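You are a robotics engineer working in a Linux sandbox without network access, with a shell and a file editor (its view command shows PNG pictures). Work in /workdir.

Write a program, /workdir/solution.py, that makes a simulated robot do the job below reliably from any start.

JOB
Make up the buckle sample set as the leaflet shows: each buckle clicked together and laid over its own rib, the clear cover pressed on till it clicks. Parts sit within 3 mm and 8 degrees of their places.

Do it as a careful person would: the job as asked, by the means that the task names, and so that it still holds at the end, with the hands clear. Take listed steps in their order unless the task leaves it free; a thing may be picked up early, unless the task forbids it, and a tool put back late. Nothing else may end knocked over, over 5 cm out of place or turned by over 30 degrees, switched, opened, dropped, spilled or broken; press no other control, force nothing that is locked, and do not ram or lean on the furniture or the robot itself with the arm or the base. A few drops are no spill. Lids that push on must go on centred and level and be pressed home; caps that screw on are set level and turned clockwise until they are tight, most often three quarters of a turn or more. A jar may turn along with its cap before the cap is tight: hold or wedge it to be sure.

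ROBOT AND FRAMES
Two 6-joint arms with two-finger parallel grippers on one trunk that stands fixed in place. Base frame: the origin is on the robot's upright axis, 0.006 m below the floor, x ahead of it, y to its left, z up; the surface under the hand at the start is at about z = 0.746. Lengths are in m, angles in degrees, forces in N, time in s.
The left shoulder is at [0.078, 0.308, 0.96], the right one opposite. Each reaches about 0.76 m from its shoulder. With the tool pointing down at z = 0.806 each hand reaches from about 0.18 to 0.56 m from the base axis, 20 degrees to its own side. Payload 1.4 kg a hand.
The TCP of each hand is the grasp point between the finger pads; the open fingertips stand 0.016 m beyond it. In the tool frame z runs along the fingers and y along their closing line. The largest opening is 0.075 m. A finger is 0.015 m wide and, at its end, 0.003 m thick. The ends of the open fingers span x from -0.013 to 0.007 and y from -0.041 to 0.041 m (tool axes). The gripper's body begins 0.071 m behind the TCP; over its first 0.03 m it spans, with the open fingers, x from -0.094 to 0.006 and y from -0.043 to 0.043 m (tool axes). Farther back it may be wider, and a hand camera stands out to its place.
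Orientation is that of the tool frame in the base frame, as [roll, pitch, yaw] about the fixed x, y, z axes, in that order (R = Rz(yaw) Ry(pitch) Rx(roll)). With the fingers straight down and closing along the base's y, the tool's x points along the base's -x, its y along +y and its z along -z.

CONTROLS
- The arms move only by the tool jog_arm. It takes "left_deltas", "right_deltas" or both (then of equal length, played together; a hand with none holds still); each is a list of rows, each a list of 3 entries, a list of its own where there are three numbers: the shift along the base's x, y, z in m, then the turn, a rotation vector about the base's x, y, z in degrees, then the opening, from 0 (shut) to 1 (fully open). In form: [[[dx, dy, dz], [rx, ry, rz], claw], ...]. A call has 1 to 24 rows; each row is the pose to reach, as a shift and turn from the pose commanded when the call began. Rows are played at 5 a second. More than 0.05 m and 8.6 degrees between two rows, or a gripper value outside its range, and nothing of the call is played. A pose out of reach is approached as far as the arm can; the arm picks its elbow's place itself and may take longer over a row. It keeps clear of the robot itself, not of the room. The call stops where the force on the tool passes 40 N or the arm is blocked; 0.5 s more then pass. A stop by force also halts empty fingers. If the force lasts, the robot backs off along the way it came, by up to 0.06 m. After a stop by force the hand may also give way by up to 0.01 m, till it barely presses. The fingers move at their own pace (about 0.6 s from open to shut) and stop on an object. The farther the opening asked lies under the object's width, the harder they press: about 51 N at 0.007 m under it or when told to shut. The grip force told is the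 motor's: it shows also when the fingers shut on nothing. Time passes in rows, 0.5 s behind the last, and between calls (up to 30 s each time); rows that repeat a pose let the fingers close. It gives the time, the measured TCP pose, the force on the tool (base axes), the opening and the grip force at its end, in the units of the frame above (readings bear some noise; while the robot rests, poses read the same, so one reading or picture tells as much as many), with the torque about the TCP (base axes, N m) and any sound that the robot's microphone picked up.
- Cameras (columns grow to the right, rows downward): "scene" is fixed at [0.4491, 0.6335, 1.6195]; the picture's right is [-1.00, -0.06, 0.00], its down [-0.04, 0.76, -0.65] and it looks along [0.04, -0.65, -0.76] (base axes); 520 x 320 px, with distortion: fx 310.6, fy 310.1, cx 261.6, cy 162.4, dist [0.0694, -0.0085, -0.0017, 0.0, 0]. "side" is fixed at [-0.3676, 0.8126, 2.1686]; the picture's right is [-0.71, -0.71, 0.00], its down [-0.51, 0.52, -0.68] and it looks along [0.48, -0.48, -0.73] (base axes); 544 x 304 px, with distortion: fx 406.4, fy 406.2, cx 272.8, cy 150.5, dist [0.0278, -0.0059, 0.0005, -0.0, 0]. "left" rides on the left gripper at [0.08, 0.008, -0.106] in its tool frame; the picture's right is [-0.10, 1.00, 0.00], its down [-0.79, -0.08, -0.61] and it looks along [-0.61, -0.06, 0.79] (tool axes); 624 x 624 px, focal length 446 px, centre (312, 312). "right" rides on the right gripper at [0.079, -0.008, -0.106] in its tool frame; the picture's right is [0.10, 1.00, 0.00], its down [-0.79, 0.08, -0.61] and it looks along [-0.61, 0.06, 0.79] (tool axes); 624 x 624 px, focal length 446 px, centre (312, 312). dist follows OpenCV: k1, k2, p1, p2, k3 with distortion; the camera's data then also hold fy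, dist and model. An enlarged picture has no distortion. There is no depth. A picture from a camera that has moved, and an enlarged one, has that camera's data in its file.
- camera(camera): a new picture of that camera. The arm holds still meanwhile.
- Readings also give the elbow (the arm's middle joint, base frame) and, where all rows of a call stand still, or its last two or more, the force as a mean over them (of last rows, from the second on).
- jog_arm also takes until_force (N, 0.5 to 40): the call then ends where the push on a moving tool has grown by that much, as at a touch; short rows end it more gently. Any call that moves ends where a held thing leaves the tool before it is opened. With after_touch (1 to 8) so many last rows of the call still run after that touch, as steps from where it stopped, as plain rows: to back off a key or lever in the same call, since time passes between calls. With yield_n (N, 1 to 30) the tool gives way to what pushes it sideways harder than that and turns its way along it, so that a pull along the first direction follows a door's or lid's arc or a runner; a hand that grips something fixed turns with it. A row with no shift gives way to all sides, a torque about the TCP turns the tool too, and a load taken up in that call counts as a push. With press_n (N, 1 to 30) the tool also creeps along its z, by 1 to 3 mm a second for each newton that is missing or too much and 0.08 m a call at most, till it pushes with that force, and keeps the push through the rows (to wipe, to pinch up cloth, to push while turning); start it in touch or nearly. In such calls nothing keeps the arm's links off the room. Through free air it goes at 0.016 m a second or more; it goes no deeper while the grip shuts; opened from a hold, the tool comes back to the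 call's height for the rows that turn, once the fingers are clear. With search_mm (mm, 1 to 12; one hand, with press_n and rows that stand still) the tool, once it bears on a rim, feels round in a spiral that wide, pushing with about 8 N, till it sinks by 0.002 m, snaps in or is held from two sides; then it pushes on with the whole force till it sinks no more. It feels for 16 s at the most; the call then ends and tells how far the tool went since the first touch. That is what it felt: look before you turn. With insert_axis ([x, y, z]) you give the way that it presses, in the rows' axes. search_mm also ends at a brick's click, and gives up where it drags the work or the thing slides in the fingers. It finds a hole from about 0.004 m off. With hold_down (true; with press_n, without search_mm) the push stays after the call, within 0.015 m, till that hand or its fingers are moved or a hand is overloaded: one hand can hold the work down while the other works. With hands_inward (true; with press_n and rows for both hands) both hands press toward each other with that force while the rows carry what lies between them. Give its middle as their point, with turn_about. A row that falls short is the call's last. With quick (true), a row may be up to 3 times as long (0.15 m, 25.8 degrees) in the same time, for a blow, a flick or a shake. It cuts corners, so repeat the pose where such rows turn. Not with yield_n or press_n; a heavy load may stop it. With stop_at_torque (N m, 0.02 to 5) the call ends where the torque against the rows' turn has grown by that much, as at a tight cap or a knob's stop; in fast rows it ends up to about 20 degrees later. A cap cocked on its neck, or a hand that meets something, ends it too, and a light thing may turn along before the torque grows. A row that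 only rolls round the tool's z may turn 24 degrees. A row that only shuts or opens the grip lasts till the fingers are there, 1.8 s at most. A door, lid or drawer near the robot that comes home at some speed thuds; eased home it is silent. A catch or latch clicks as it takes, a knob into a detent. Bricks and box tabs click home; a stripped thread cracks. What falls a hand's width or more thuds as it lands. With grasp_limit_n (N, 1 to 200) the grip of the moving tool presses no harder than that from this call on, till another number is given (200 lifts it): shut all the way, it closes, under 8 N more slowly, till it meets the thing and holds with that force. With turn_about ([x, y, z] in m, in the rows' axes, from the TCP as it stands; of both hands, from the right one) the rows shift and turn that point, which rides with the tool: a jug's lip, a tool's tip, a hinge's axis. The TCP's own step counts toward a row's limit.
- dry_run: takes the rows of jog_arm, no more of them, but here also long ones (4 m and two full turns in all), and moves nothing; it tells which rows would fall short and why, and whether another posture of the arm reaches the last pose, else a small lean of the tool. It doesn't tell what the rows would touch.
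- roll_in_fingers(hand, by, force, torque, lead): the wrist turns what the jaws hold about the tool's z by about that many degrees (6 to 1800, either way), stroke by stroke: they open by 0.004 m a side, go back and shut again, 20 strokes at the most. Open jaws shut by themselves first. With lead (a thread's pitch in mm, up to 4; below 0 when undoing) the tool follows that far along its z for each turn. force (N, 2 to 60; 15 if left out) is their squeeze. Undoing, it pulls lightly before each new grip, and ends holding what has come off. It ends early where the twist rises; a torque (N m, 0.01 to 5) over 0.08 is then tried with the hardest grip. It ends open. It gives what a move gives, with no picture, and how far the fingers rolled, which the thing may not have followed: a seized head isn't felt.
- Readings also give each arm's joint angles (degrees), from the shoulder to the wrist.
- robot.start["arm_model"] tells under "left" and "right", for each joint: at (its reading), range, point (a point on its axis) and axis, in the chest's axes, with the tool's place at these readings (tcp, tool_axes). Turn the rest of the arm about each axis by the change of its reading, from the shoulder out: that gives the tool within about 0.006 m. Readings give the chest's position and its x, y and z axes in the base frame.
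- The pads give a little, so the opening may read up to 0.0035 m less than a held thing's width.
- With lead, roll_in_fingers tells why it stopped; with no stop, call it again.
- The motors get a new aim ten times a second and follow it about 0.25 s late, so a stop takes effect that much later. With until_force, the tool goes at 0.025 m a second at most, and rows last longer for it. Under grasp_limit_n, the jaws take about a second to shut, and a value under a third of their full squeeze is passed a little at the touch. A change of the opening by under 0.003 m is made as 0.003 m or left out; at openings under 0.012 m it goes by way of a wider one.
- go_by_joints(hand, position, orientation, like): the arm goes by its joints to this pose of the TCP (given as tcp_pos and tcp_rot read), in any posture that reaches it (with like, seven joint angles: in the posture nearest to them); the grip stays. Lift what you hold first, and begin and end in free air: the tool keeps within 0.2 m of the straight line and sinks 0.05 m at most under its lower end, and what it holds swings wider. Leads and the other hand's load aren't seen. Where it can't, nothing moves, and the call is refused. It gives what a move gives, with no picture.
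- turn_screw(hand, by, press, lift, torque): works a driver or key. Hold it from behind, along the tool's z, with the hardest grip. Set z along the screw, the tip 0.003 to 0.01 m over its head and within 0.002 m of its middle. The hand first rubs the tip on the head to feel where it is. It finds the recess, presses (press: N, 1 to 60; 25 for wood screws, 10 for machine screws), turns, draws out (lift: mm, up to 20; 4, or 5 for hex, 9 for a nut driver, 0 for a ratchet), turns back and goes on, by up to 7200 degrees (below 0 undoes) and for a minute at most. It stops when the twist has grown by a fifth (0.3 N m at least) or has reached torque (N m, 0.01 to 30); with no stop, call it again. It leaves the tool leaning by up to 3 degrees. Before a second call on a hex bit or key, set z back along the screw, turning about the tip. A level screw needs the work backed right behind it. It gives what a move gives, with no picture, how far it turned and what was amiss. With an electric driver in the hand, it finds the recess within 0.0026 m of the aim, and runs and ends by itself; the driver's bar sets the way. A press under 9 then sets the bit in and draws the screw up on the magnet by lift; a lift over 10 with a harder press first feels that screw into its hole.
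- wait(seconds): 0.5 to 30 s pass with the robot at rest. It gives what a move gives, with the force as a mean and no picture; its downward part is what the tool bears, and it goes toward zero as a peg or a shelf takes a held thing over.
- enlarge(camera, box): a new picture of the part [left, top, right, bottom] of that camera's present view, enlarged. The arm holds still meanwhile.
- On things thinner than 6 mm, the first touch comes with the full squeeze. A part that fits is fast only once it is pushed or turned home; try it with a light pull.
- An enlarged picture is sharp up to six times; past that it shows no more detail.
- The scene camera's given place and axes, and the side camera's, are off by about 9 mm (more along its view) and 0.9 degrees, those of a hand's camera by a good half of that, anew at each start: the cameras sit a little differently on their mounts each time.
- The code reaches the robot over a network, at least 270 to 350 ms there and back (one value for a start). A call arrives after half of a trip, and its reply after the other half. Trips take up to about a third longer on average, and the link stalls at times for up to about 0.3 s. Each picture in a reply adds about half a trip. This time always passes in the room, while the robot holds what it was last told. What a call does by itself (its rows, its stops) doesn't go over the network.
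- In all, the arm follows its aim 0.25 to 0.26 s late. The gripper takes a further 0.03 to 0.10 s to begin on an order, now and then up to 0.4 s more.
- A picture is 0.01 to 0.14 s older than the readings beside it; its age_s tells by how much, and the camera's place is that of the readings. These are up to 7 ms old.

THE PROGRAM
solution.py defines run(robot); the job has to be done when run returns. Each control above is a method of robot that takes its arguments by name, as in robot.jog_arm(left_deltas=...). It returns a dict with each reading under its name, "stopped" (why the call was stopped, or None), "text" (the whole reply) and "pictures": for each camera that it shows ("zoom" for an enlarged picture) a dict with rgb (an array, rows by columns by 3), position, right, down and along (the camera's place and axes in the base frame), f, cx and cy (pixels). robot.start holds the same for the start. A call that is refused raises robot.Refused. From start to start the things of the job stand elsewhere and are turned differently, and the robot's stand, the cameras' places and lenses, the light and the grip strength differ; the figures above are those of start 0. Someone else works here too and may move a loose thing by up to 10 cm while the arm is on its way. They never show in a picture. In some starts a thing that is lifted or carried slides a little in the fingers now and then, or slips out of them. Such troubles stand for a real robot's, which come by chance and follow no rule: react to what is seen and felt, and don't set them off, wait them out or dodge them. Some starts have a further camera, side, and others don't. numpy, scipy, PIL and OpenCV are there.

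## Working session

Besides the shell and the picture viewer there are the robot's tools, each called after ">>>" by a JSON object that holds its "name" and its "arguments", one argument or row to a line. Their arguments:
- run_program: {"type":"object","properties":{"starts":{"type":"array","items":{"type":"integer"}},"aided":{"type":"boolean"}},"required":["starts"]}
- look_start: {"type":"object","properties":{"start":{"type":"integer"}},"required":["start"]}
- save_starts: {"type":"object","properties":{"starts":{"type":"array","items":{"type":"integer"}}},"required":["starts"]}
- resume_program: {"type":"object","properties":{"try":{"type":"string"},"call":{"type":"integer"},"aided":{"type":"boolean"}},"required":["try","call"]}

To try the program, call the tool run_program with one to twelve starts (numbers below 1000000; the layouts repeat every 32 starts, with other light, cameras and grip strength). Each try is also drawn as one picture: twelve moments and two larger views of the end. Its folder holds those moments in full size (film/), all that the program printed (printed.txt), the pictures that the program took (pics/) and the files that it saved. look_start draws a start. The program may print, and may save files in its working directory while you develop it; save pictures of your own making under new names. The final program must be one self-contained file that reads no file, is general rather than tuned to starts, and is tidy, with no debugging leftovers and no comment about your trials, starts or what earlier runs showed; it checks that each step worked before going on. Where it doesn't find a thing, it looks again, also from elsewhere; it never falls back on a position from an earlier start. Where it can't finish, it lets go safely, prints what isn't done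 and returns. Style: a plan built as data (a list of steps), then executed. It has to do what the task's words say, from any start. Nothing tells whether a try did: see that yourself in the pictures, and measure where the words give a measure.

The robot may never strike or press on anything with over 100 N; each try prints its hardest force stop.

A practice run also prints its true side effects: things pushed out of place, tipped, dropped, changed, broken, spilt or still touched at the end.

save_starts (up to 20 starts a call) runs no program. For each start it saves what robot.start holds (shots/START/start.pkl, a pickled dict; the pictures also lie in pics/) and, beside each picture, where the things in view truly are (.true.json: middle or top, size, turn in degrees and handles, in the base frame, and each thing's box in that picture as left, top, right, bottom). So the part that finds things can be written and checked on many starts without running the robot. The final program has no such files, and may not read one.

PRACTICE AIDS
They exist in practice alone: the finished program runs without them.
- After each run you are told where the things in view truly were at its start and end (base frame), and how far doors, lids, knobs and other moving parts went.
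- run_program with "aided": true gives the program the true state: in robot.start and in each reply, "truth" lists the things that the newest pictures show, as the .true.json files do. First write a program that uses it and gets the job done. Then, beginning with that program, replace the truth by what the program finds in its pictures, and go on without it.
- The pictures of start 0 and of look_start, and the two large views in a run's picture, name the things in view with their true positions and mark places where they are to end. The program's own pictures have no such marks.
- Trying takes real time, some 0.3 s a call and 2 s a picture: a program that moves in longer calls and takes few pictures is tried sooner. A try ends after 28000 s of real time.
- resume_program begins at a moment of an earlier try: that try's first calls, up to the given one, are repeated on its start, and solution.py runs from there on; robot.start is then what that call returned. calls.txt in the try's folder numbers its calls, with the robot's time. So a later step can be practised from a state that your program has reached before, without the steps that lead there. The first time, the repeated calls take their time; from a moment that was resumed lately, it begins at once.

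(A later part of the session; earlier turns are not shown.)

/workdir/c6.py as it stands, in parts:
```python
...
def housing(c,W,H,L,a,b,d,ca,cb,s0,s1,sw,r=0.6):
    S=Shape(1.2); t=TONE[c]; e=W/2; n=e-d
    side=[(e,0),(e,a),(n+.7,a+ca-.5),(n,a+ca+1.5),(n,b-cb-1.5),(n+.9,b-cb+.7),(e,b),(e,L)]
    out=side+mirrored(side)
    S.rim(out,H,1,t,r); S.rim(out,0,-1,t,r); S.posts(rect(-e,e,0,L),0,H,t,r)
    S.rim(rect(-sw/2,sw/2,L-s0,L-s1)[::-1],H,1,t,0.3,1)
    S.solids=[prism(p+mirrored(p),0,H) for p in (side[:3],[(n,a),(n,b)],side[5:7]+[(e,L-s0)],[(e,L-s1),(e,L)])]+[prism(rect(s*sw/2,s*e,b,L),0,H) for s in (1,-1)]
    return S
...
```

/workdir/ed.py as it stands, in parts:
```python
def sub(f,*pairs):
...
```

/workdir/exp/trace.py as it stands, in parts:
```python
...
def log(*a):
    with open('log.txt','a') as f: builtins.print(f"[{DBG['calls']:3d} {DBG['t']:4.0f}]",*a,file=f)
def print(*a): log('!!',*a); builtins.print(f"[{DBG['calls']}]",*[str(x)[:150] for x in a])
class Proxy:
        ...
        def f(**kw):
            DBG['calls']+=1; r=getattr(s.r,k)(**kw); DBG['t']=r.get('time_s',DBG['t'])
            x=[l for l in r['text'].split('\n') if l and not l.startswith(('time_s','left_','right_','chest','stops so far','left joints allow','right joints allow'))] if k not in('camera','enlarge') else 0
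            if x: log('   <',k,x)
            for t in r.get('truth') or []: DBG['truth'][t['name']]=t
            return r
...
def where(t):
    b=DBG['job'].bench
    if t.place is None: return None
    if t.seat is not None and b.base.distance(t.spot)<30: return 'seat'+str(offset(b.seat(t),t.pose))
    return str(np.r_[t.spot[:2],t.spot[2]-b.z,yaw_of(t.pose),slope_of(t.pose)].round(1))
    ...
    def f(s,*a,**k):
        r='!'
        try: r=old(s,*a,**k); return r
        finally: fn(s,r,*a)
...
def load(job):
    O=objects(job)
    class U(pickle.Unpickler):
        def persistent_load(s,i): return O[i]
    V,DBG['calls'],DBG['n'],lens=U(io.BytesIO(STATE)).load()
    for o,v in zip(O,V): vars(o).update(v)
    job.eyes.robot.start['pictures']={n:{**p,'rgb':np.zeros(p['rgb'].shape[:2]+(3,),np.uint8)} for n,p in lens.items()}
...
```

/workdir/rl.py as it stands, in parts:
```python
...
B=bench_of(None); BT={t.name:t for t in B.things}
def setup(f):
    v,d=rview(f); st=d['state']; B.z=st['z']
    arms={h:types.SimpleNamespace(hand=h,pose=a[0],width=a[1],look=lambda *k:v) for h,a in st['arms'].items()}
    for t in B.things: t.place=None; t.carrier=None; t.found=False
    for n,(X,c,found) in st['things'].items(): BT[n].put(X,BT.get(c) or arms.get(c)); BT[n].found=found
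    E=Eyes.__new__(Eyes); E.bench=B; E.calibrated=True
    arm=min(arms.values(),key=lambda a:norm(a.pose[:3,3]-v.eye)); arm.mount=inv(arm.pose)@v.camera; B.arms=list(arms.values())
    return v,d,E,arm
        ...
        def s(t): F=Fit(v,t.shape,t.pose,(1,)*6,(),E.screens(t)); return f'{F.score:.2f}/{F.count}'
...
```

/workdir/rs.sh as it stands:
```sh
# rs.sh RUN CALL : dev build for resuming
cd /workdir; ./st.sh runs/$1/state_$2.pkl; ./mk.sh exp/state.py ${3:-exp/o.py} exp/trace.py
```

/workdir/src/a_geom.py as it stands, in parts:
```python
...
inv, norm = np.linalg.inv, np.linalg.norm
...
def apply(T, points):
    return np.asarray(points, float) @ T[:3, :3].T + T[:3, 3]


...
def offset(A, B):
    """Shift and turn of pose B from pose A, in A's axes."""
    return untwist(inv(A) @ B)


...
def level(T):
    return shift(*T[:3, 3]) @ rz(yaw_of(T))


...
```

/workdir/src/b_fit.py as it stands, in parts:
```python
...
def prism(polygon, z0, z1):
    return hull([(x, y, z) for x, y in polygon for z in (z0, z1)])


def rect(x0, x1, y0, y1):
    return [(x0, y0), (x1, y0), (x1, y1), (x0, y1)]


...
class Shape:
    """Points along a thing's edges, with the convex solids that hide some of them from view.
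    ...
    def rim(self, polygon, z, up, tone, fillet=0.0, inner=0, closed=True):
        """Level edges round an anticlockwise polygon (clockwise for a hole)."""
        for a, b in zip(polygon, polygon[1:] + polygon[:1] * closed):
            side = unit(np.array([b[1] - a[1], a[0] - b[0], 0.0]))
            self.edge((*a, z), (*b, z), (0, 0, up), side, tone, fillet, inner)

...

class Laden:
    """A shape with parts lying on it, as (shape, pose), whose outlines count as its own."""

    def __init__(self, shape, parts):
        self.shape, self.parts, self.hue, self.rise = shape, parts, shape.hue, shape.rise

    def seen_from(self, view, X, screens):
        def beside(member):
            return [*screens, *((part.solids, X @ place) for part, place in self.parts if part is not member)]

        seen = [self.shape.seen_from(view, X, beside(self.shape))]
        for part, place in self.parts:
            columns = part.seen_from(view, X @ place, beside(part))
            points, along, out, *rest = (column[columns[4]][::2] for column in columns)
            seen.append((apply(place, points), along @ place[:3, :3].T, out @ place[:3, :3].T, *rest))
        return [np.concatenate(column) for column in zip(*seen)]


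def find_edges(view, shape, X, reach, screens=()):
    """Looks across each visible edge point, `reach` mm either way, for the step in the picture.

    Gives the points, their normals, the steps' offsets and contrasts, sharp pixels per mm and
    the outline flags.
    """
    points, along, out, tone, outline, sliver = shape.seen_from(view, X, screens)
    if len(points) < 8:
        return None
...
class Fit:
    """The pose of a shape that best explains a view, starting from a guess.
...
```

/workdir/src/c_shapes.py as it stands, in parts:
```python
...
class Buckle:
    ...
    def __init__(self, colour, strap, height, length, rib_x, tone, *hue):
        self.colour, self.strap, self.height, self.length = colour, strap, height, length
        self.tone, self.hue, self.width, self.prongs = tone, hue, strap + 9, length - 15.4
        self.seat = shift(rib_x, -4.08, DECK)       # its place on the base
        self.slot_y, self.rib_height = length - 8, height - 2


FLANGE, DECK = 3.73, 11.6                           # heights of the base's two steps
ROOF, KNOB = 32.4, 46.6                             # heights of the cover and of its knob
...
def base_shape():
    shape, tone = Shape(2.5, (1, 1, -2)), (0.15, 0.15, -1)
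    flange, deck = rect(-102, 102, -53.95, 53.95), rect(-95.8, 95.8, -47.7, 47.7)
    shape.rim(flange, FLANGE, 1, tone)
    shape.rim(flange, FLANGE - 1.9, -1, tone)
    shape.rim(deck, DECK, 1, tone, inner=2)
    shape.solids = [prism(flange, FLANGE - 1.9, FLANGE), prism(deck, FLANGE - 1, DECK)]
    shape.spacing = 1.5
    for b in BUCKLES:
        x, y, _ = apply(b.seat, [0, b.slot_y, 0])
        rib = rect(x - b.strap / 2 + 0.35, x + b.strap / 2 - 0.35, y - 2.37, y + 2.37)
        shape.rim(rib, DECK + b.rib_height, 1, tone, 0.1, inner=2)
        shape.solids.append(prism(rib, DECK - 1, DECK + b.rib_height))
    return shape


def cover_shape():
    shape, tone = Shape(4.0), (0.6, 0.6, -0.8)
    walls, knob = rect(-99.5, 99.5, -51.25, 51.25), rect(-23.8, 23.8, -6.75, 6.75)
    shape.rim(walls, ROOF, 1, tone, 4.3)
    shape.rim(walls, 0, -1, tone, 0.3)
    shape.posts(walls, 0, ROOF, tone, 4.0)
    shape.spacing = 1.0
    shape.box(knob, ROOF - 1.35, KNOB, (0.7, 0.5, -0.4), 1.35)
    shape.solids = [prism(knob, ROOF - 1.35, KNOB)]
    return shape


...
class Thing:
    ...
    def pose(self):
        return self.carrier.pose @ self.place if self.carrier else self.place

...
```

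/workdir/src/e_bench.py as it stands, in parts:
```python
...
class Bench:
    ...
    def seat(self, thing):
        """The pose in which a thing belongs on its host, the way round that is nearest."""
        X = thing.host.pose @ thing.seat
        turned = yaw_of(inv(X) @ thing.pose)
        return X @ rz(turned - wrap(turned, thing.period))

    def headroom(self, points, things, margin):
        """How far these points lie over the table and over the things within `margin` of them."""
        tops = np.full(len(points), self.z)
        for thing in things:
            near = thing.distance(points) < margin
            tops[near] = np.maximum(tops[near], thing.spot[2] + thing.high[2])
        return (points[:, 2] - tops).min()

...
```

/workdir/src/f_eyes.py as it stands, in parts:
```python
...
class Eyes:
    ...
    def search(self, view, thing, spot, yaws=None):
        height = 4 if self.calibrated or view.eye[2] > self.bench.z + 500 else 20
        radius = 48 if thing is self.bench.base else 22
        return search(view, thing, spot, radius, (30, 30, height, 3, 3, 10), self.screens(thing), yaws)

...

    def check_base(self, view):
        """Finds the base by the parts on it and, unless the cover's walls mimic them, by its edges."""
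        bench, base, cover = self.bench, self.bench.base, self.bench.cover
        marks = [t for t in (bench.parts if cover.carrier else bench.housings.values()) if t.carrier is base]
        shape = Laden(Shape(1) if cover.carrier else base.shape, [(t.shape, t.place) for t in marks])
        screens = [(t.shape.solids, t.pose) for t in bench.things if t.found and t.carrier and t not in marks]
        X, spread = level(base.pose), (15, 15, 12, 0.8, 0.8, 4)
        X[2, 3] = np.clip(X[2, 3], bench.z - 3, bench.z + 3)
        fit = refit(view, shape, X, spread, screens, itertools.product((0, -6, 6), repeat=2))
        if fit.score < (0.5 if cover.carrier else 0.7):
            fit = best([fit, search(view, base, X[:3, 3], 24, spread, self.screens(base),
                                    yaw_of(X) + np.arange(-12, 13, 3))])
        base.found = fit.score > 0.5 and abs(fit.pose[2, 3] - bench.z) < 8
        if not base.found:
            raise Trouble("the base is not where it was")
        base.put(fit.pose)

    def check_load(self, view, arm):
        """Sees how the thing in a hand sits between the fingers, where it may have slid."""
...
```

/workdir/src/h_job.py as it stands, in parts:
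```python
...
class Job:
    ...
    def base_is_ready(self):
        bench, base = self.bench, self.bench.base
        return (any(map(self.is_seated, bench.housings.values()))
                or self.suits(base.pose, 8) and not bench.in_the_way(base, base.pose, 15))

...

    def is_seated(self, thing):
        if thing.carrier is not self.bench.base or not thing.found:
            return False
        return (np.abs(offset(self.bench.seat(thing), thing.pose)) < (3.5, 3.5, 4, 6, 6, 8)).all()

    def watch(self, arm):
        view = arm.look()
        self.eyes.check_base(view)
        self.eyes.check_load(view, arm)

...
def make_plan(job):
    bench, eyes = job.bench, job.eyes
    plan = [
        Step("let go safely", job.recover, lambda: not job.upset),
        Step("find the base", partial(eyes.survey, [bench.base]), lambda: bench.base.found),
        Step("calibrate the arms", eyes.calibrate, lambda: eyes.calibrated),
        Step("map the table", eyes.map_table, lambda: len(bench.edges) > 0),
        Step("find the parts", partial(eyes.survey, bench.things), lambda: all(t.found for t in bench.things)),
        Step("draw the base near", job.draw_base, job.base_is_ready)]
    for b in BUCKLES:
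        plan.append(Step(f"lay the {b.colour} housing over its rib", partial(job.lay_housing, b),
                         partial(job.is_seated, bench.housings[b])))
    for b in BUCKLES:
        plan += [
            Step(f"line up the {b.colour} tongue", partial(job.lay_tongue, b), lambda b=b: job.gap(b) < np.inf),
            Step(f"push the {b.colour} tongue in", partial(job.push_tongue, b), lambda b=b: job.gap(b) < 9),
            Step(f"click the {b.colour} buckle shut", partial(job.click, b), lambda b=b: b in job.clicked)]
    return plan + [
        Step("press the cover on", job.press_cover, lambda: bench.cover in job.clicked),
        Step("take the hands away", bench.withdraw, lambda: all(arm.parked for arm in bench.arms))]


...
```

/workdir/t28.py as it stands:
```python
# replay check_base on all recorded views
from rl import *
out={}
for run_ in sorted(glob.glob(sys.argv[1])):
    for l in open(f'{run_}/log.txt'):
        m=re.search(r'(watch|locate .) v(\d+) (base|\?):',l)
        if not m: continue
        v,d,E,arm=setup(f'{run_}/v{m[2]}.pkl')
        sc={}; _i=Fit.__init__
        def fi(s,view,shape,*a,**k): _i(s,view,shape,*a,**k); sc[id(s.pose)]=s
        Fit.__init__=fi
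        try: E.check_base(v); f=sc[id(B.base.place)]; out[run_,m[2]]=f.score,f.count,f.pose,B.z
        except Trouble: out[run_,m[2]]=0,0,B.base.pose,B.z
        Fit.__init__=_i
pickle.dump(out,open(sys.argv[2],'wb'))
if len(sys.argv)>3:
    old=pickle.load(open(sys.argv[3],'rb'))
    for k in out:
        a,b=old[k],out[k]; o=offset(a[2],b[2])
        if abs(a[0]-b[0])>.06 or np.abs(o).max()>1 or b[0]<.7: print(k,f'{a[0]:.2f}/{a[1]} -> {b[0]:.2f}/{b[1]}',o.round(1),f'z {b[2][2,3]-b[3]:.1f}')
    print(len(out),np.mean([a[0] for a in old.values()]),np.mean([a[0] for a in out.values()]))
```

```bash
cd /workdir && python3 - <<'E'
from ed import sub
sub('src/b_fit.py',('class Laden','def find_edges'),'''class Group(Shape):
    """Shapes that are fitted as one; each member is a shape, its pose and what may hide it."""

    def __init__(self, members, hue=(0, 0, 0)):
        super().__init__(1, hue)
        self.members = members

    def seen_from(self, view, X, screens):
        seen = []
        for shape, place, hiders in self.members:
            hiders = [(solids, X @ at) for solids, at in hiders]
            points, along, out, *rest = shape.seen_from(view, X @ place, hiders + screens)
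            seen.append((apply(place, points), along @ place[:3, :3].T, out @ place[:3, :3].T, *rest))
        return [np.concatenate(column) for column in zip(*seen)]


''')
sub('src/c_shapes.py',('        x, y, _ = apply(b.seat, [0, b.slot_y, 0])','def cover_shape'),'''        shape.rim(b.rib, DECK + b.rib_height, 1, tone, 0.1, inner=2)
        shape.solids += rib_shape(b).solids
    return shape


def rib_shape(b):
    """A rib's top, as it shows in the slot of its housing."""
    shape = Shape(1.0)
    shape.rim(b.rib, DECK + b.rib_height, 1, (-0.3, -0.3, -0.5), 0.1)
    shape.solids = [prism(b.rib, DECK - 1, DECK + b.rib_height)]
    return shape


''','''        self.slot_y, self.rib_height = length - 8, height - 2
''','''        self.slot_y, self.rib_height = length - 8, height - 2
        half, y = strap / 2 - 0.35, self.seat[1, 3] + self.slot_y
        self.rib = rect(rib_x - half, rib_x + half, y - 2.37, y + 2.37)
''')
sub('src/f_eyes.py',('    def check_base','        X, spread = level(base.pose)'),'''    def landmarks(self):
        """The base's edges or, under the cover, whose walls mimic them, the parts that lie on it."""
        bench, base = self.bench, self.bench.base
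        laid = [t for t in bench.things if t.found and t.carrier is base]

        def but(thing):
            return [(t.shape.solids, t.place) for t in laid if t is not thing]

        if bench.cover.carrier:
            return Group([(t.shape, t.place, but(t) + [(base.shape.solids[2:], np.eye(4))])
                          for t in laid if t is not bench.cover])
        ribs = [(rib_shape(b), np.eye(4), but(t)) for b, t in bench.housings.items() if bench.is_seated(t)]
        return Group([(base.shape, np.eye(4), but(base)), *ribs], base.shape.hue)

    def check_base(self, view):
        bench, base, cover = self.bench, self.bench.base, self.bench.cover
        shape, screens = self.landmarks(), [(t.shape.solids, t.pose) for t in map(bench.load, bench.arms) if t]
''')
sub('src/e_bench.py','''    def headroom(''','''    def is_seated(self, thing):
        if thing.carrier is not self.base or not thing.found:
            return False
        return (np.abs(offset(self.seat(thing), thing.pose)) < (3.5, 3.5, 4, 6, 6, 8)).all()

    def headroom(''')
sub('src/h_job.py',('    def is_seated','    def watch'),'','map(self.is_seated','map(bench.is_seated','partial(job.is_seated','partial(bench.is_seated')
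sub('exp/trace.py','Laden','Group')
E
cat > t29.py <<'E'
# replay watch views of one thing: t29.py GLOB name
from rl import *
for run_ in sorted(glob.glob(sys.argv[1])):
    place=None
    for l in open(f'{run_}/log.txt'):
        m=re.search(r'watch v(\d+) \S+:([\d.]+)/\d+ '+sys.argv[2]+r':([\d.]+).*seat(\[.*?\]) B \[(.*)\]',l)
        if not m: continue
        v,d,E,arm=setup(f'{run_}/v{m[1]}.pkl'); t=BT[sys.argv[2]]
        if place is not None: t.place=place
        sc={}; _i=Fit.__init__
        def fi(s,view,shape,*a,**k): _i(s,view,shape,*a,**k); sc[id(s.pose)]=s; sc[shape]=max(sc.get(shape,0),s.score)
        Fit.__init__=fi; t0=time.time()
        try: E.check_base(v); f=sc[id(B.base.place)]; E.check_load(v,arm); place=t.place
        except Trouble as e: print(e); continue
        finally: Fit.__init__=_i
        print(run_[-2:],m[1],m[2],m[3],np.array(m[4][1:-1].split(),float).round(1),m[5].split()[2],'->',f'{f.score:.2f}/{f.count} {sc[t.shape]:.2f}',where(t)[4:],f'{B.base.pose[2,3]-B.z:.1f} {time.time()-t0:.1f}s')
E
python3 t29.py 'runs/037*' 'black housing'
```

```text
39 046 0.97 0.90 [-1.7  4.3 24.   0.4 -0.6  0.2] -2. -> 0.99/112 1.00 [-1.3  4.4 23.2  0.4 -0.5  0.2] -1.3 0.4s
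39 047 0.95 0.90 [ 0.7  5.1 23.6  0.4 -0.9  0.1] -1.7 -> 0.99/98 1.00 [ 1.   5.  23.   0.4 -0.9  0.1] -1.2 0.4s
39 048 1.00 0.81 [-0.4 -1.   3.6 -2.8 -0.4  0.4] -3.5 -> 1.00/107 0.99 [ 0.3 -0.3  1.9 -2.8 -0.5  0.4] -1.8 0.4s
40 043 0.99 0.85 [-4.3  1.9 21.9 -0.4  1.6  0.1] 0.1 -> 0.99/140 1.00 [-4.4  1.7 21.7 -0.3  1.5  0.3] 0.4 0.4s
40 044 0.99 0.85 [-4.9  1.4 21.6 -0.3  1.4 -0.2] 0.1 -> 0.99/140 1.00 [-4.9  1.2 21.3 -0.1  1.3 -0.1] 0.5 0.6s
40 045 0.99 0.81 [ 1.1  0.4  1.5 -1.1 -2.   0.9] -0.1 -> 0.99/133 0.99 [ 0.9  0.1  1.5 -1.  -2.2  0.9] 0.1 0.5s
41 049 0.98 0.93 [-0.5  4.6 25.4  0.5 -0.6  0.2] 2.3 -> 0.98/101 1.00 [-0.6  4.5 25.4  0.6 -0.7  0.3] 2.3 0.4s
41 050 0.90 0.91 [ 1.2  5.4 24.8  0.7 -0.9  0.6] 2.4 -> 0.97/97 1.00 [ 1.1  5.4 24.8  0.7 -1.   0.5] 2.4 0.4s
41 051 0.97 0.81 [-0.9 -0.9  4.5 -2.5 -0.3  0.5] 0.3 -> 0.99/107 1.00 [-0.1  0.1  2.5 -2.5 -0.3  0.4] 2.3 0.4s
41 052 0.97 0.81 [-0.8 -0.7  4.2 -2.6 -0.2  0.4] 0.3 -> 0.98/106 1.00 [-0.1  0.1  2.5 -2.6 -0.3  0.4] 2.0 0.4s
41 053 0.99 0.81 [-0.8 -0.8  4.4 -2.7 -0.2  0.4] 0.2 -> 1.00/106 1.00 [-0.1  0.1  2.5 -2.7 -0.3  0.4] 2.0 0.4s
42 041 0.97 0.92 [-1.3  4.1 23.6  0.9 -0.5  0.1] 1.1 -> 0.98/103 1.00 [-1.1  4.3 23.1  0.9 -0.6  0.1] 1.6 0.4s
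42 042 0.98 0.91 [ 2.   3.6 21.1  1.2 -0.7 -0.2] 1.4 -> 0.99/88 1.00 [ 2.   3.6 20.9  1.1 -0.7 -0.3] 1.5 0.4s
42 043 0.98 0.91 [ 1.2  3.7 21.2  1.1 -0.5 -0.2] 1.5 -> 0.99/94 1.00 [ 1.3  3.8 21.   1.1 -0.5 -0.2] 1.6 0.4s
42 044 0.99 0.79 [-0.3 -0.6  4.4 -1.4  0.1  0.9] 0. -> 1.00/104 1.00 [ 0.2  0.2  3.2 -1.5  0.1  0.8] 1.1 0.4s
42 045 0.99 0.79 [-0.7 -1.   3.8 -1.8  0.2  0.8] -0.4 -> 0.99/105 1.00 [ 0.1  0.1  1.9 -1.8  0.2  0.7] 1.5 0.4s
42 046 1.00 0.80 [-0.6 -0.9  3.7 -1.9  0.2  0.7] -0.4 -> 1.00/105 1.00 [ 0.1  0.   1.9 -1.9  0.2  0.6] 1.3 0.5s
43 044 1.00 0.85 [-1.3  0.8 20.6  0.6 -0.   0.1] 0.9 -> 1.00/94 1.00 [-1.5  0.2 21.   0.7  0.   0.1] 0.5 0.4s
43 045 1.00 0.85 [ 0.7  3.2 20.5  1.2 -0.6 -0. ] 1.1 -> 1.00/86 1.00 [ 0.6  2.6 20.9  1.3 -0.6 -0. ] 0.7 0.4s
43 046 0.97 0.81 [-0.6 -2.2  3.5 -1.5 -0.1  0.7] -1.7 -> 0.96/112 0.98 [ 0.3  0.1  1.4 -1.5 -0.2  0.7] 0.5 0.4s
43 047 0.96 0.82 [-0.6 -2.   3.3 -1.7 -0.1  0.7] -1.9 -> 0.96/112 0.99 [ 0.3  0.1  1.4 -1.6 -0.2  0.7] 0.1 0.4s
43 048 0.97 0.81 [-0.5 -1.8  3.2 -1.7 -0.1  0.7] -1.8 -> 0.98/112 0.99 [ 0.3  0.1  1.4 -1.6 -0.2  0.7] 0.1 0.4s
45 041 0.99 0.91 [-8.7 -0.5 23.6  0.   1.6  0. ] -0.9 -> 0.99/131 1.00 [-8.7 -0.6 23.7  0.1  1.6  0.1] -1.1 0.4s
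45 042 0.98 0.91 [-5.4  1.2 22.9  0.5  0.9  0.3] -0.8 -> 0.98/123 1.00 [-5.4  1.1 22.9  0.6  0.9  0.4] -0.7 0.4s
45 043 0.97 0.85 [ 1.5  0.9  0.6 -0.4 -2.9  1.1] -0.4 -> 0.99/108 1.00 [ 1.3  0.2  1.4 -0.4 -2.8  1.1] -1.3 0.4s
46 041 0.95 0.94 [-2.2  2.  19.8 -0.4 -0.   0.1] 1.5 -> 0.95/121 1.00 [-2.2  1.4 19.8 -0.4 -0.   0.1] 1.5 0.4s
46 042 0.95 0.96 [ 0.8  3.8 21.1  0.3 -0.8  0.1] 1.3 -> 0.98/109 1.00 [ 0.8  3.3 21.   0.4 -0.9  0.1] 1.5 0.4s
46 043 0.96 0.88 [-0.5 -0.7  3.5 -2.4 -0.5  0.5] -0.3 -> 1.00/109 1.00 [-0.  -0.2  2.2 -2.4 -0.5  0.5] 1.0 0.4s
46 044 0.99 0.88 [-0.4 -0.5  3.3 -2.5 -0.4  0.5] -0.4 -> 0.99/108 1.00 [-0.1 -0.3  2.3 -2.5 -0.5  0.4] 0.7 0.4s
47 052 0.95 0.93 [-2.3  3.4 24.5  0.3 -0.1  0.3] -0.2 -> 0.97/121 1.00 [-2.   3.6 23.7  0.4 -0.1  0.3] 0.4 0.4s
47 053 0.97 0.93 [ 0.4  5.5 24.6  0.6 -0.8  0.4] -0.2 -> 0.97/105 1.00 [ 0.7  5.8 23.6  0.7 -0.9  0.3] 0.7 0.4s
47 054 0.88 0.80 [-0.6 -1.4  4.1 -2.8 -0.5  0.4] -1.8 -> 1.00/118 1.00 [ 0.3 -0.2  2.  -2.8 -0.6  0.3] 0.2 0.4s
47 055 0.91 0.81 [-0.6 -1.3  4.1 -3.  -0.5  0.3] -1.8 -> 0.98/118 1.00 [ 0.2 -0.3  2.2 -3.  -0.6  0.3] 0.0 0.4s
47 056 0.90 0.80 [-0.6 -1.2  4.1 -3.2 -0.4  0.3] -1.8 -> 0.98/118 1.00 [ 0.2 -0.3  2.3 -3.2 -0.5  0.2] -0.1 0.4s
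```

```bash
cd /workdir && sed -i 's/if abs(a\[0\]-b\[0\])>.06 or np.abs(o).max()>1 or b\[0\]<.7/if (a[0]-b[0]>.12 or np.abs(o).max()>2.5 or b[0]<.8) and "44" not in k[0]/' t28.py && python3 t28.py 'runs/037*' /tmp/cb1.pkl /tmp/cb0.pkl & 
cd /workdir && python3 t29.py 'runs/037*' 'cover' ; wait
```

```text
40 084 0.95 0.97 [10.4 -2.5 29.5 -0.2 -3.2  0. ] 1.4 -> 0.95/494 0.97 [10.3 -2.6 29.5 -0.3 -3.2  0. ] 1.5 1.8s
40 085 0.97 0.97 [10.4 -1.6 29.6 -0.1 -3.2  0.1] 1.5 -> 0.96/492 0.97 [10.4 -1.7 29.6 -0.2 -3.2  0.1] 1.6 1.9s
40 086 0.98 0.97 [10.6 -1.6 29.4 -0.4 -3.1 -0.1] 1.3 -> 0.98/493 0.97 [10.5 -1.6 29.4 -0.5 -3.1 -0.1] 1.3 1.7s
40 087 0.99 0.97 [10.6 -0.6 29.6 -0.1 -3.1 -0.1] 1.3 -> 0.98/492 0.97 [10.6 -0.6 29.5 -0.2 -3.1 -0.1] 1.3 1.7s
40 088 0.99 0.96 [-0.6 -0.4  0.6  0.   0.6 -0.3] 1.3 -> 0.97/500 0.96 [-0.7 -0.5  0.6 -0.1  0.6 -0.3] 1.3 1.8s
41 091 0.99 0.97 [-15.    2.8  29.7   1.1   3.3  -0. ] 0.3 -> 0.99/475 0.97 [-14.9   2.8  29.7   1.1   3.4  -0. ] 0.4 1.7s
41 092 0.99 0.97 [-9.2  3.  25.8  1.6  2.4 -0. ] 0.4 -> 0.99/483 0.97 [-9.2  3.1 25.8  1.5  2.4 -0.1] 0.4 1.7s
41 093 0.99 0.97 [-8.8  2.2 25.8  1.5  2.3  0. ] 0.5 -> 0.99/485 0.97 [-8.8  2.2 25.8  1.5  2.3  0.1] 0.5 1.6s
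41 094 1.00 0.95 [ 0.5  0.1  0.9  1.1 -0.6 -0.2] 0.6 -> 0.98/490 0.95 [ 0.5  0.2  0.9  1.1 -0.6 -0.2] 0.6 1.8s
42 090 0.86 0.96 [-13.    0.7  32.2  -0.3   4.7  -0.4] 0.5 -> 0.88/392 0.96 [-13.    0.6  32.2  -0.2   4.6  -0.4] 0.5 1.7s
42 091 0.80 0.96 [-12.8  -1.8  34.8  -1.    4.4   0.1] 0.4 -> 0.83/403 0.96 [-12.9  -1.9  34.8  -0.9   4.4   0. ] 0.4 1.6s
42 092 0.89 0.95 [-0.6  0.4  0.4 -0.2 -0.1  0.1] 0.3 -> 0.90/418 0.95 [-0.6  0.4  0.4 -0.2 -0.1  0.1] 0.3 1.9s
43 091 0.74 0.95 [-11.9   4.6  32.4   0.8   2.9   1.1] 0.4 -> 0.85/429 0.95 [-11.6   6.7  32.5   0.7   3.   -0.2] 0.4 1.6s
43 092 0.76 0.95 [-10.    2.2  27.7   0.6   2.9   0.1] 0.3 -> 0.71/478 0.95 [-10.1   2.2  27.8   0.6   2.8   0.1] 0.2 1.6s
43 093 0.82 0.94 [-0.6 -0.8  3.6  0.3 -0.2 -1.3] 0.2 -> 0.63/481 0.94 [-0.9  0.8  3.5 -0.2 -0.4  0. ] 0.3 1.6s
43 094 0.75 0.96 [-11.4   2.7  26.8   0.8   2.9   0.1] 0.6 -> 0.77/463 0.96 [-11.2   5.1  26.7   0.7   2.9  -1.4] 0.8 1.6s
43 095 0.82 0.94 [-0.7 -0.5  3.5  0.4 -0.3 -1. ] 0. -> 0.64/482 0.94 [-1.   0.9  3.4 -0.1 -0.4  0.1] 0.1 1.7s
43 096 0.72 0.96 [-12.    3.1  28.1   0.8   3.1   0.2] 0.5 -> 0.70/475 0.96 [-12.1   3.1  28.2   0.9   3.1   0.2] 0.4 1.6s
43 097 0.82 0.94 [-0.7 -0.4  3.4  0.5 -0.4 -1. ] 0. -> 0.65/481 0.94 [-0.9  1.   3.3 -0.1 -0.5  0.1] 0.1 1.6s
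43 098 0.71 0.94 [-0.9  1.   3.2  0.  -0.5  0.2] 0. -> 0.65/481 0.94 [-0.9  1.   3.2 -0.1 -0.6  0.1] 0.0 1.6s
43 099 0.82 0.94 [-0.7 -0.3  3.3  0.5 -0.3 -0.9] -0.1 -> 0.64/481 0.94 [-0.9  1.   3.2 -0.1 -0.5  0.2] -0.0 1.6s
45 083 0.97 0.97 [-10.8   2.4  22.1   2.1   3.1   0.5] -0.3 -> 0.97/489 0.97 [-10.8   2.4  22.1   2.1   3.1   0.4] -0.3 2.1s
45 084 0.98 0.97 [-9.7  1.4 27.7  1.2  3.1 -0.1] -0.7 -> 0.96/490 0.97 [-9.7  1.5 27.7  1.1  3.1 -0.1] -0.7 1.5s
45 085 0.97 0.96 [ 0.4  0.4  0.6  0.7 -0.4  0. ] -0.5 -> 0.94/513 0.96 [ 0.4  0.4  0.6  0.6 -0.3  0. ] -0.5 1.6s
46 084 0.72 0.97 [ 7.6  4.5 26.2  2.2 -3.4 -0.7] 1.3 -> 0.77/472 0.97 [ 7.7  4.5 26.2  2.  -3.3 -0.7] 1.3 2.1s
46 085 0.78 0.97 [11.3  1.8 29.6  1.8 -3.9 -0.2] 0.9 -> 0.86/475 0.97 [11.4  2.3 29.7  1.5 -3.8 -0. ] 0.8 1.6s
46 086 0.84 0.97 [12.3  3.7 30.6  0.6 -4.3  0.2] 1.1 -> 0.89/415 0.97 [12.4  3.8 30.6  0.4 -4.3  0.2] 1.1 1.6s
46 087 0.83 0.97 [12.4  2.8 30.8  0.4 -4.4  0. ] 1.2 -> 0.88/416 0.97 [12.4  2.9 30.7  0.3 -4.3  0. ] 1.3 1.7s
46 088 0.81 0.96 [-0.5 -0.6  0.8 -1.   0.1 -0. ] 1. -> 0.89/374 0.96 [-0.4 -0.6  0.8 -1.2  0.3  0. ] 1.0 1.7s
47 095 0.93 0.95 [11.3  2.4 31.5  1.1 -3.8 -0. ] -0.4 -> 0.95/429 0.95 [11.4  2.5 31.5  1.  -3.7  0. ] -0.4 1.7s
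47 096 0.89 0.95 [12.9  3.4 31.5  1.4 -4.1  0.1] -0.5 -> 0.96/432 0.95 [12.9  3.4 31.5  1.3 -4.1  0. ] -0.5 1.5s
47 097 0.86 0.95 [ 0.1 -0.4  0.7  0.3  0.4  0.1] -0.7 -> 0.89/413 0.95 [ 0.1 -0.3  0.7  0.1  0.4  0.1] -0.7 1.7s
('runs/037_start39', '030') 0.80/377 -> 0.80/377 [ 0.  0.  0.  0.  0. -0.] z 1.3
('runs/037_start43', '092') 0.76/207 -> 0.71/478 [ 0.   0.  -0.1 -0.   0.   0. ] z 0.2
('runs/037_start43', '093') 0.82/207 -> 0.63/481 [ 0.2 -1.5  0.1  0.5  0.2 -1.3] z 0.3
('runs/037_start43', '094') 0.75/206 -> 0.77/463 [-0.1 -1.9  0.1  0.1  0.   1.5] z 0.8
('runs/037_start43', '095') 0.82/206 -> 0.64/482 [ 0.2 -1.3  0.1  0.5  0.1 -1.1] z 0.1
('runs/037_start43', '096') 0.72/207 -> 0.70/475 [ 0.1  0.  -0.1 -0.   0.  -0. ] z 0.4
('runs/037_start43', '097') 0.82/207 -> 0.65/481 [ 0.2 -1.3  0.1  0.6  0.2 -1.1] z 0.1
('runs/037_start43', '098') 0.71/207 -> 0.65/481 [ 0.   0.  -0.   0.1  0.   0. ] z 0.0
('runs/037_start43', '099') 0.82/207 -> 0.64/481 [ 0.2 -1.3  0.1  0.6  0.2 -1.1] z -0.0
('runs/037_start46', '084') 0.72/210 -> 0.77/472 [ 0.  -0.   0.  -0.2  0.1 -0. ] z 1.3
('runs/037_start47', '048') 0.91/145 -> 0.77/171 [-0.   0.1  0.2 -0.1  0.  -0.3] z -0.3
380 0.957019281271171 0.9613360512632935
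```

```bash
cd /workdir
cat plan.py; python3 - <<'E'
import json,glob,numpy as np
rows=[]
for s in range(32):
    T={}
    for f in glob.glob(f'shots/{s}/pics/*.true.json'):
        d=json.load(open(f)); d=d if isinstance(d,list) else d.get('things',d)
        for t in d: T[t['name']]=t
    for n,t in T.items():
        if not any(k in n for k in('buckle','sample')): continue
        c=np.array(t['centre'])*1000; v=min((c[:2]-(60,y) for y in(300,-300)),key=np.linalg.norm); r=np.linalg.norm(v)
        if r>625: rows.append((round(r),s,n,round(np.degrees(np.arctan2(v[1],v[0]))),round(t['yaw']),round(t['foot_top_z'][0]*1000)))
for r in sorted(rows)[::-1]: print(r)
import pickle
print(pickle.load(open('shots/0/start.pkl','rb'))['arm_model']['right'])
E
```

```text
from t7 import *
import types,sys
def sim(st,mod=None):
    R=types.SimpleNamespace(start=pickle.load(open(f'shots/{st}/start.pkl','rb'))); job=Job(R); b=job.bench
    T={nm(n):t for n,t in truths(st).items()}; b.z=1000*T['base']['foot_top_z'][0]
    for t in b.things:
        if t.name in T: t.put(frame(T[t.name]))
    b.edges=ConvexHull(np.vstack([Chart(View(R.start['pictures']['scene']),b.z).table(b.base.spot),apply(b.base.pose,1.5*b.base.underside)[:,:2]])).equations
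    if mod: mod(b)
    out=[]
    def fetch(thing,goal):
        s=''
        for _ in range(4):
            g,stop=job.hands.choose(thing,goal)
            if g is None: s+='NONE'; break
            s+=f'{g.arm.hand[0]}{g.tilt}'
            if stop is None: break
            thing.put(stop); s+='>'
        out.append(s); thing.put(goal,None if thing is b.base else b.base)
    job.hands.fetch=fetch; job.hands.set_down=lambda t,X:t.put(X); job.hands.take=lambda t,g:out.append(f'aside:{t.name}:{g.tilt}') or True; job.eyes.locate=lambda *a:0
    t0=time.time(); job.draw_base(); out.append(str(np.r_[b.base.spot[:2],yaw_of(b.base.pose)].round()))
    for t in b.things[1:]:
        if t.found: fetch(t,b.seat(t))
    out.append(''.join(job.across(b.base.pose@k.seat,y,5)[0].hand[0] for k in BUCKLES for y in (-65,15)))
    print(st,*out,round(time.time()-t0),flush=True)
if __name__=='__main__':
  for st in map(int,sys.argv[1:]) if sys.argv[1:] else range(32):
    try: sim(st)
    except Trouble as e: print(st,e)
(748, 26, 'black buckle tongue', 14, -35, 737)
(700, 26, 'green buckle tongue', -16, -25, 737)
(673, 12, 'clear sample cover', -23, -95, 733)
(673, 11, 'clear sample cover', 23, -84, 741)
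(666, 6, 'black buckle tongue', -10, -38, 745)
(666, 3, 'clear sample cover', -26, -100, 740)
(658, 25, 'red buckle housing', -23, -48, 735)
(658, 0, 'clear sample cover', 25, -83, 746)
(650, 6, 'clear sample cover', -16, -88, 745)
(646, 23, 'clear sample cover', 15, 74, 746)
(644, 25, 'black buckle housing', -13, -73, 735)
(643, 14, 'green buckle housing', -22, -96, 736)
(641, 27, 'clear sample cover', -7, -92, 745)
(640, 6, 'black buckle housing', 0, -97, 745)
(637, 20, 'black buckle housing', -4, -58, 734)
(637, 17, 'clear sample cover', 22, -95, 746)
(637, 10, 'black buckle tongue', -4, -86, 750)
(636, 2, 'black buckle tongue', -5, -109, 746)
(635, 28, 'clear sample cover', 24, -102, 749)
(634, 8, 'black buckle housing', -19, -89, 736)
(631, 31, 'clear sample cover', 23, -92, 741)
(629, 11, 'green buckle tongue', 5, -120, 741)
(628, 0, 'black buckle tongue', -11, -101, 746)
(627, 30, 'clear sample cover', 26, -64, 748)
(627, 19, 'clear sample cover', 13, -97, 742)
{'at': [10.6, 5.68, 0.0, 102.97, 70.58, 88.87, 9.98], 'range': [[-148.0, 173.0], [-88.0, 118.0], [0.0, 0.0], [2.0, 175.0], [-88.0, 88.0], [2.0, 178.0], [-118.0, 118.0]], 'point': [[0.06, -0.3, -0.0409], [0.0797, -0.2963, 0.0], [0.0797, -0.2963, 0.0], [0.1054, -0.2915, 0.2627], [0.3524, -0.2452, 0.2412], [0.3922, -0.2378, 0.1677], [0.3537, -0.2443, 0.1319]], 'axis': [[0.0, 0.0, 1.0], [-0.184, 0.9829, 0.0], [0.0, 0.0, 0.0], [-0.184, 0.9829, 0.0], [-0.184, 0.9829, 0.0], [-0.9828, -0.184, -0.0133], [0.0095, 0.0218, -0.9997]], 'slides': [False, False, False, False, False, False, False], 'tcp': [0.3109, -0.2419, 0.0005], 'tool_axes': [[-0.9999, -0.0109, -0.0097], [-0.0111, 0.9997, 0.0217], [0.0095, 0.0218, -0.9997]]}
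```

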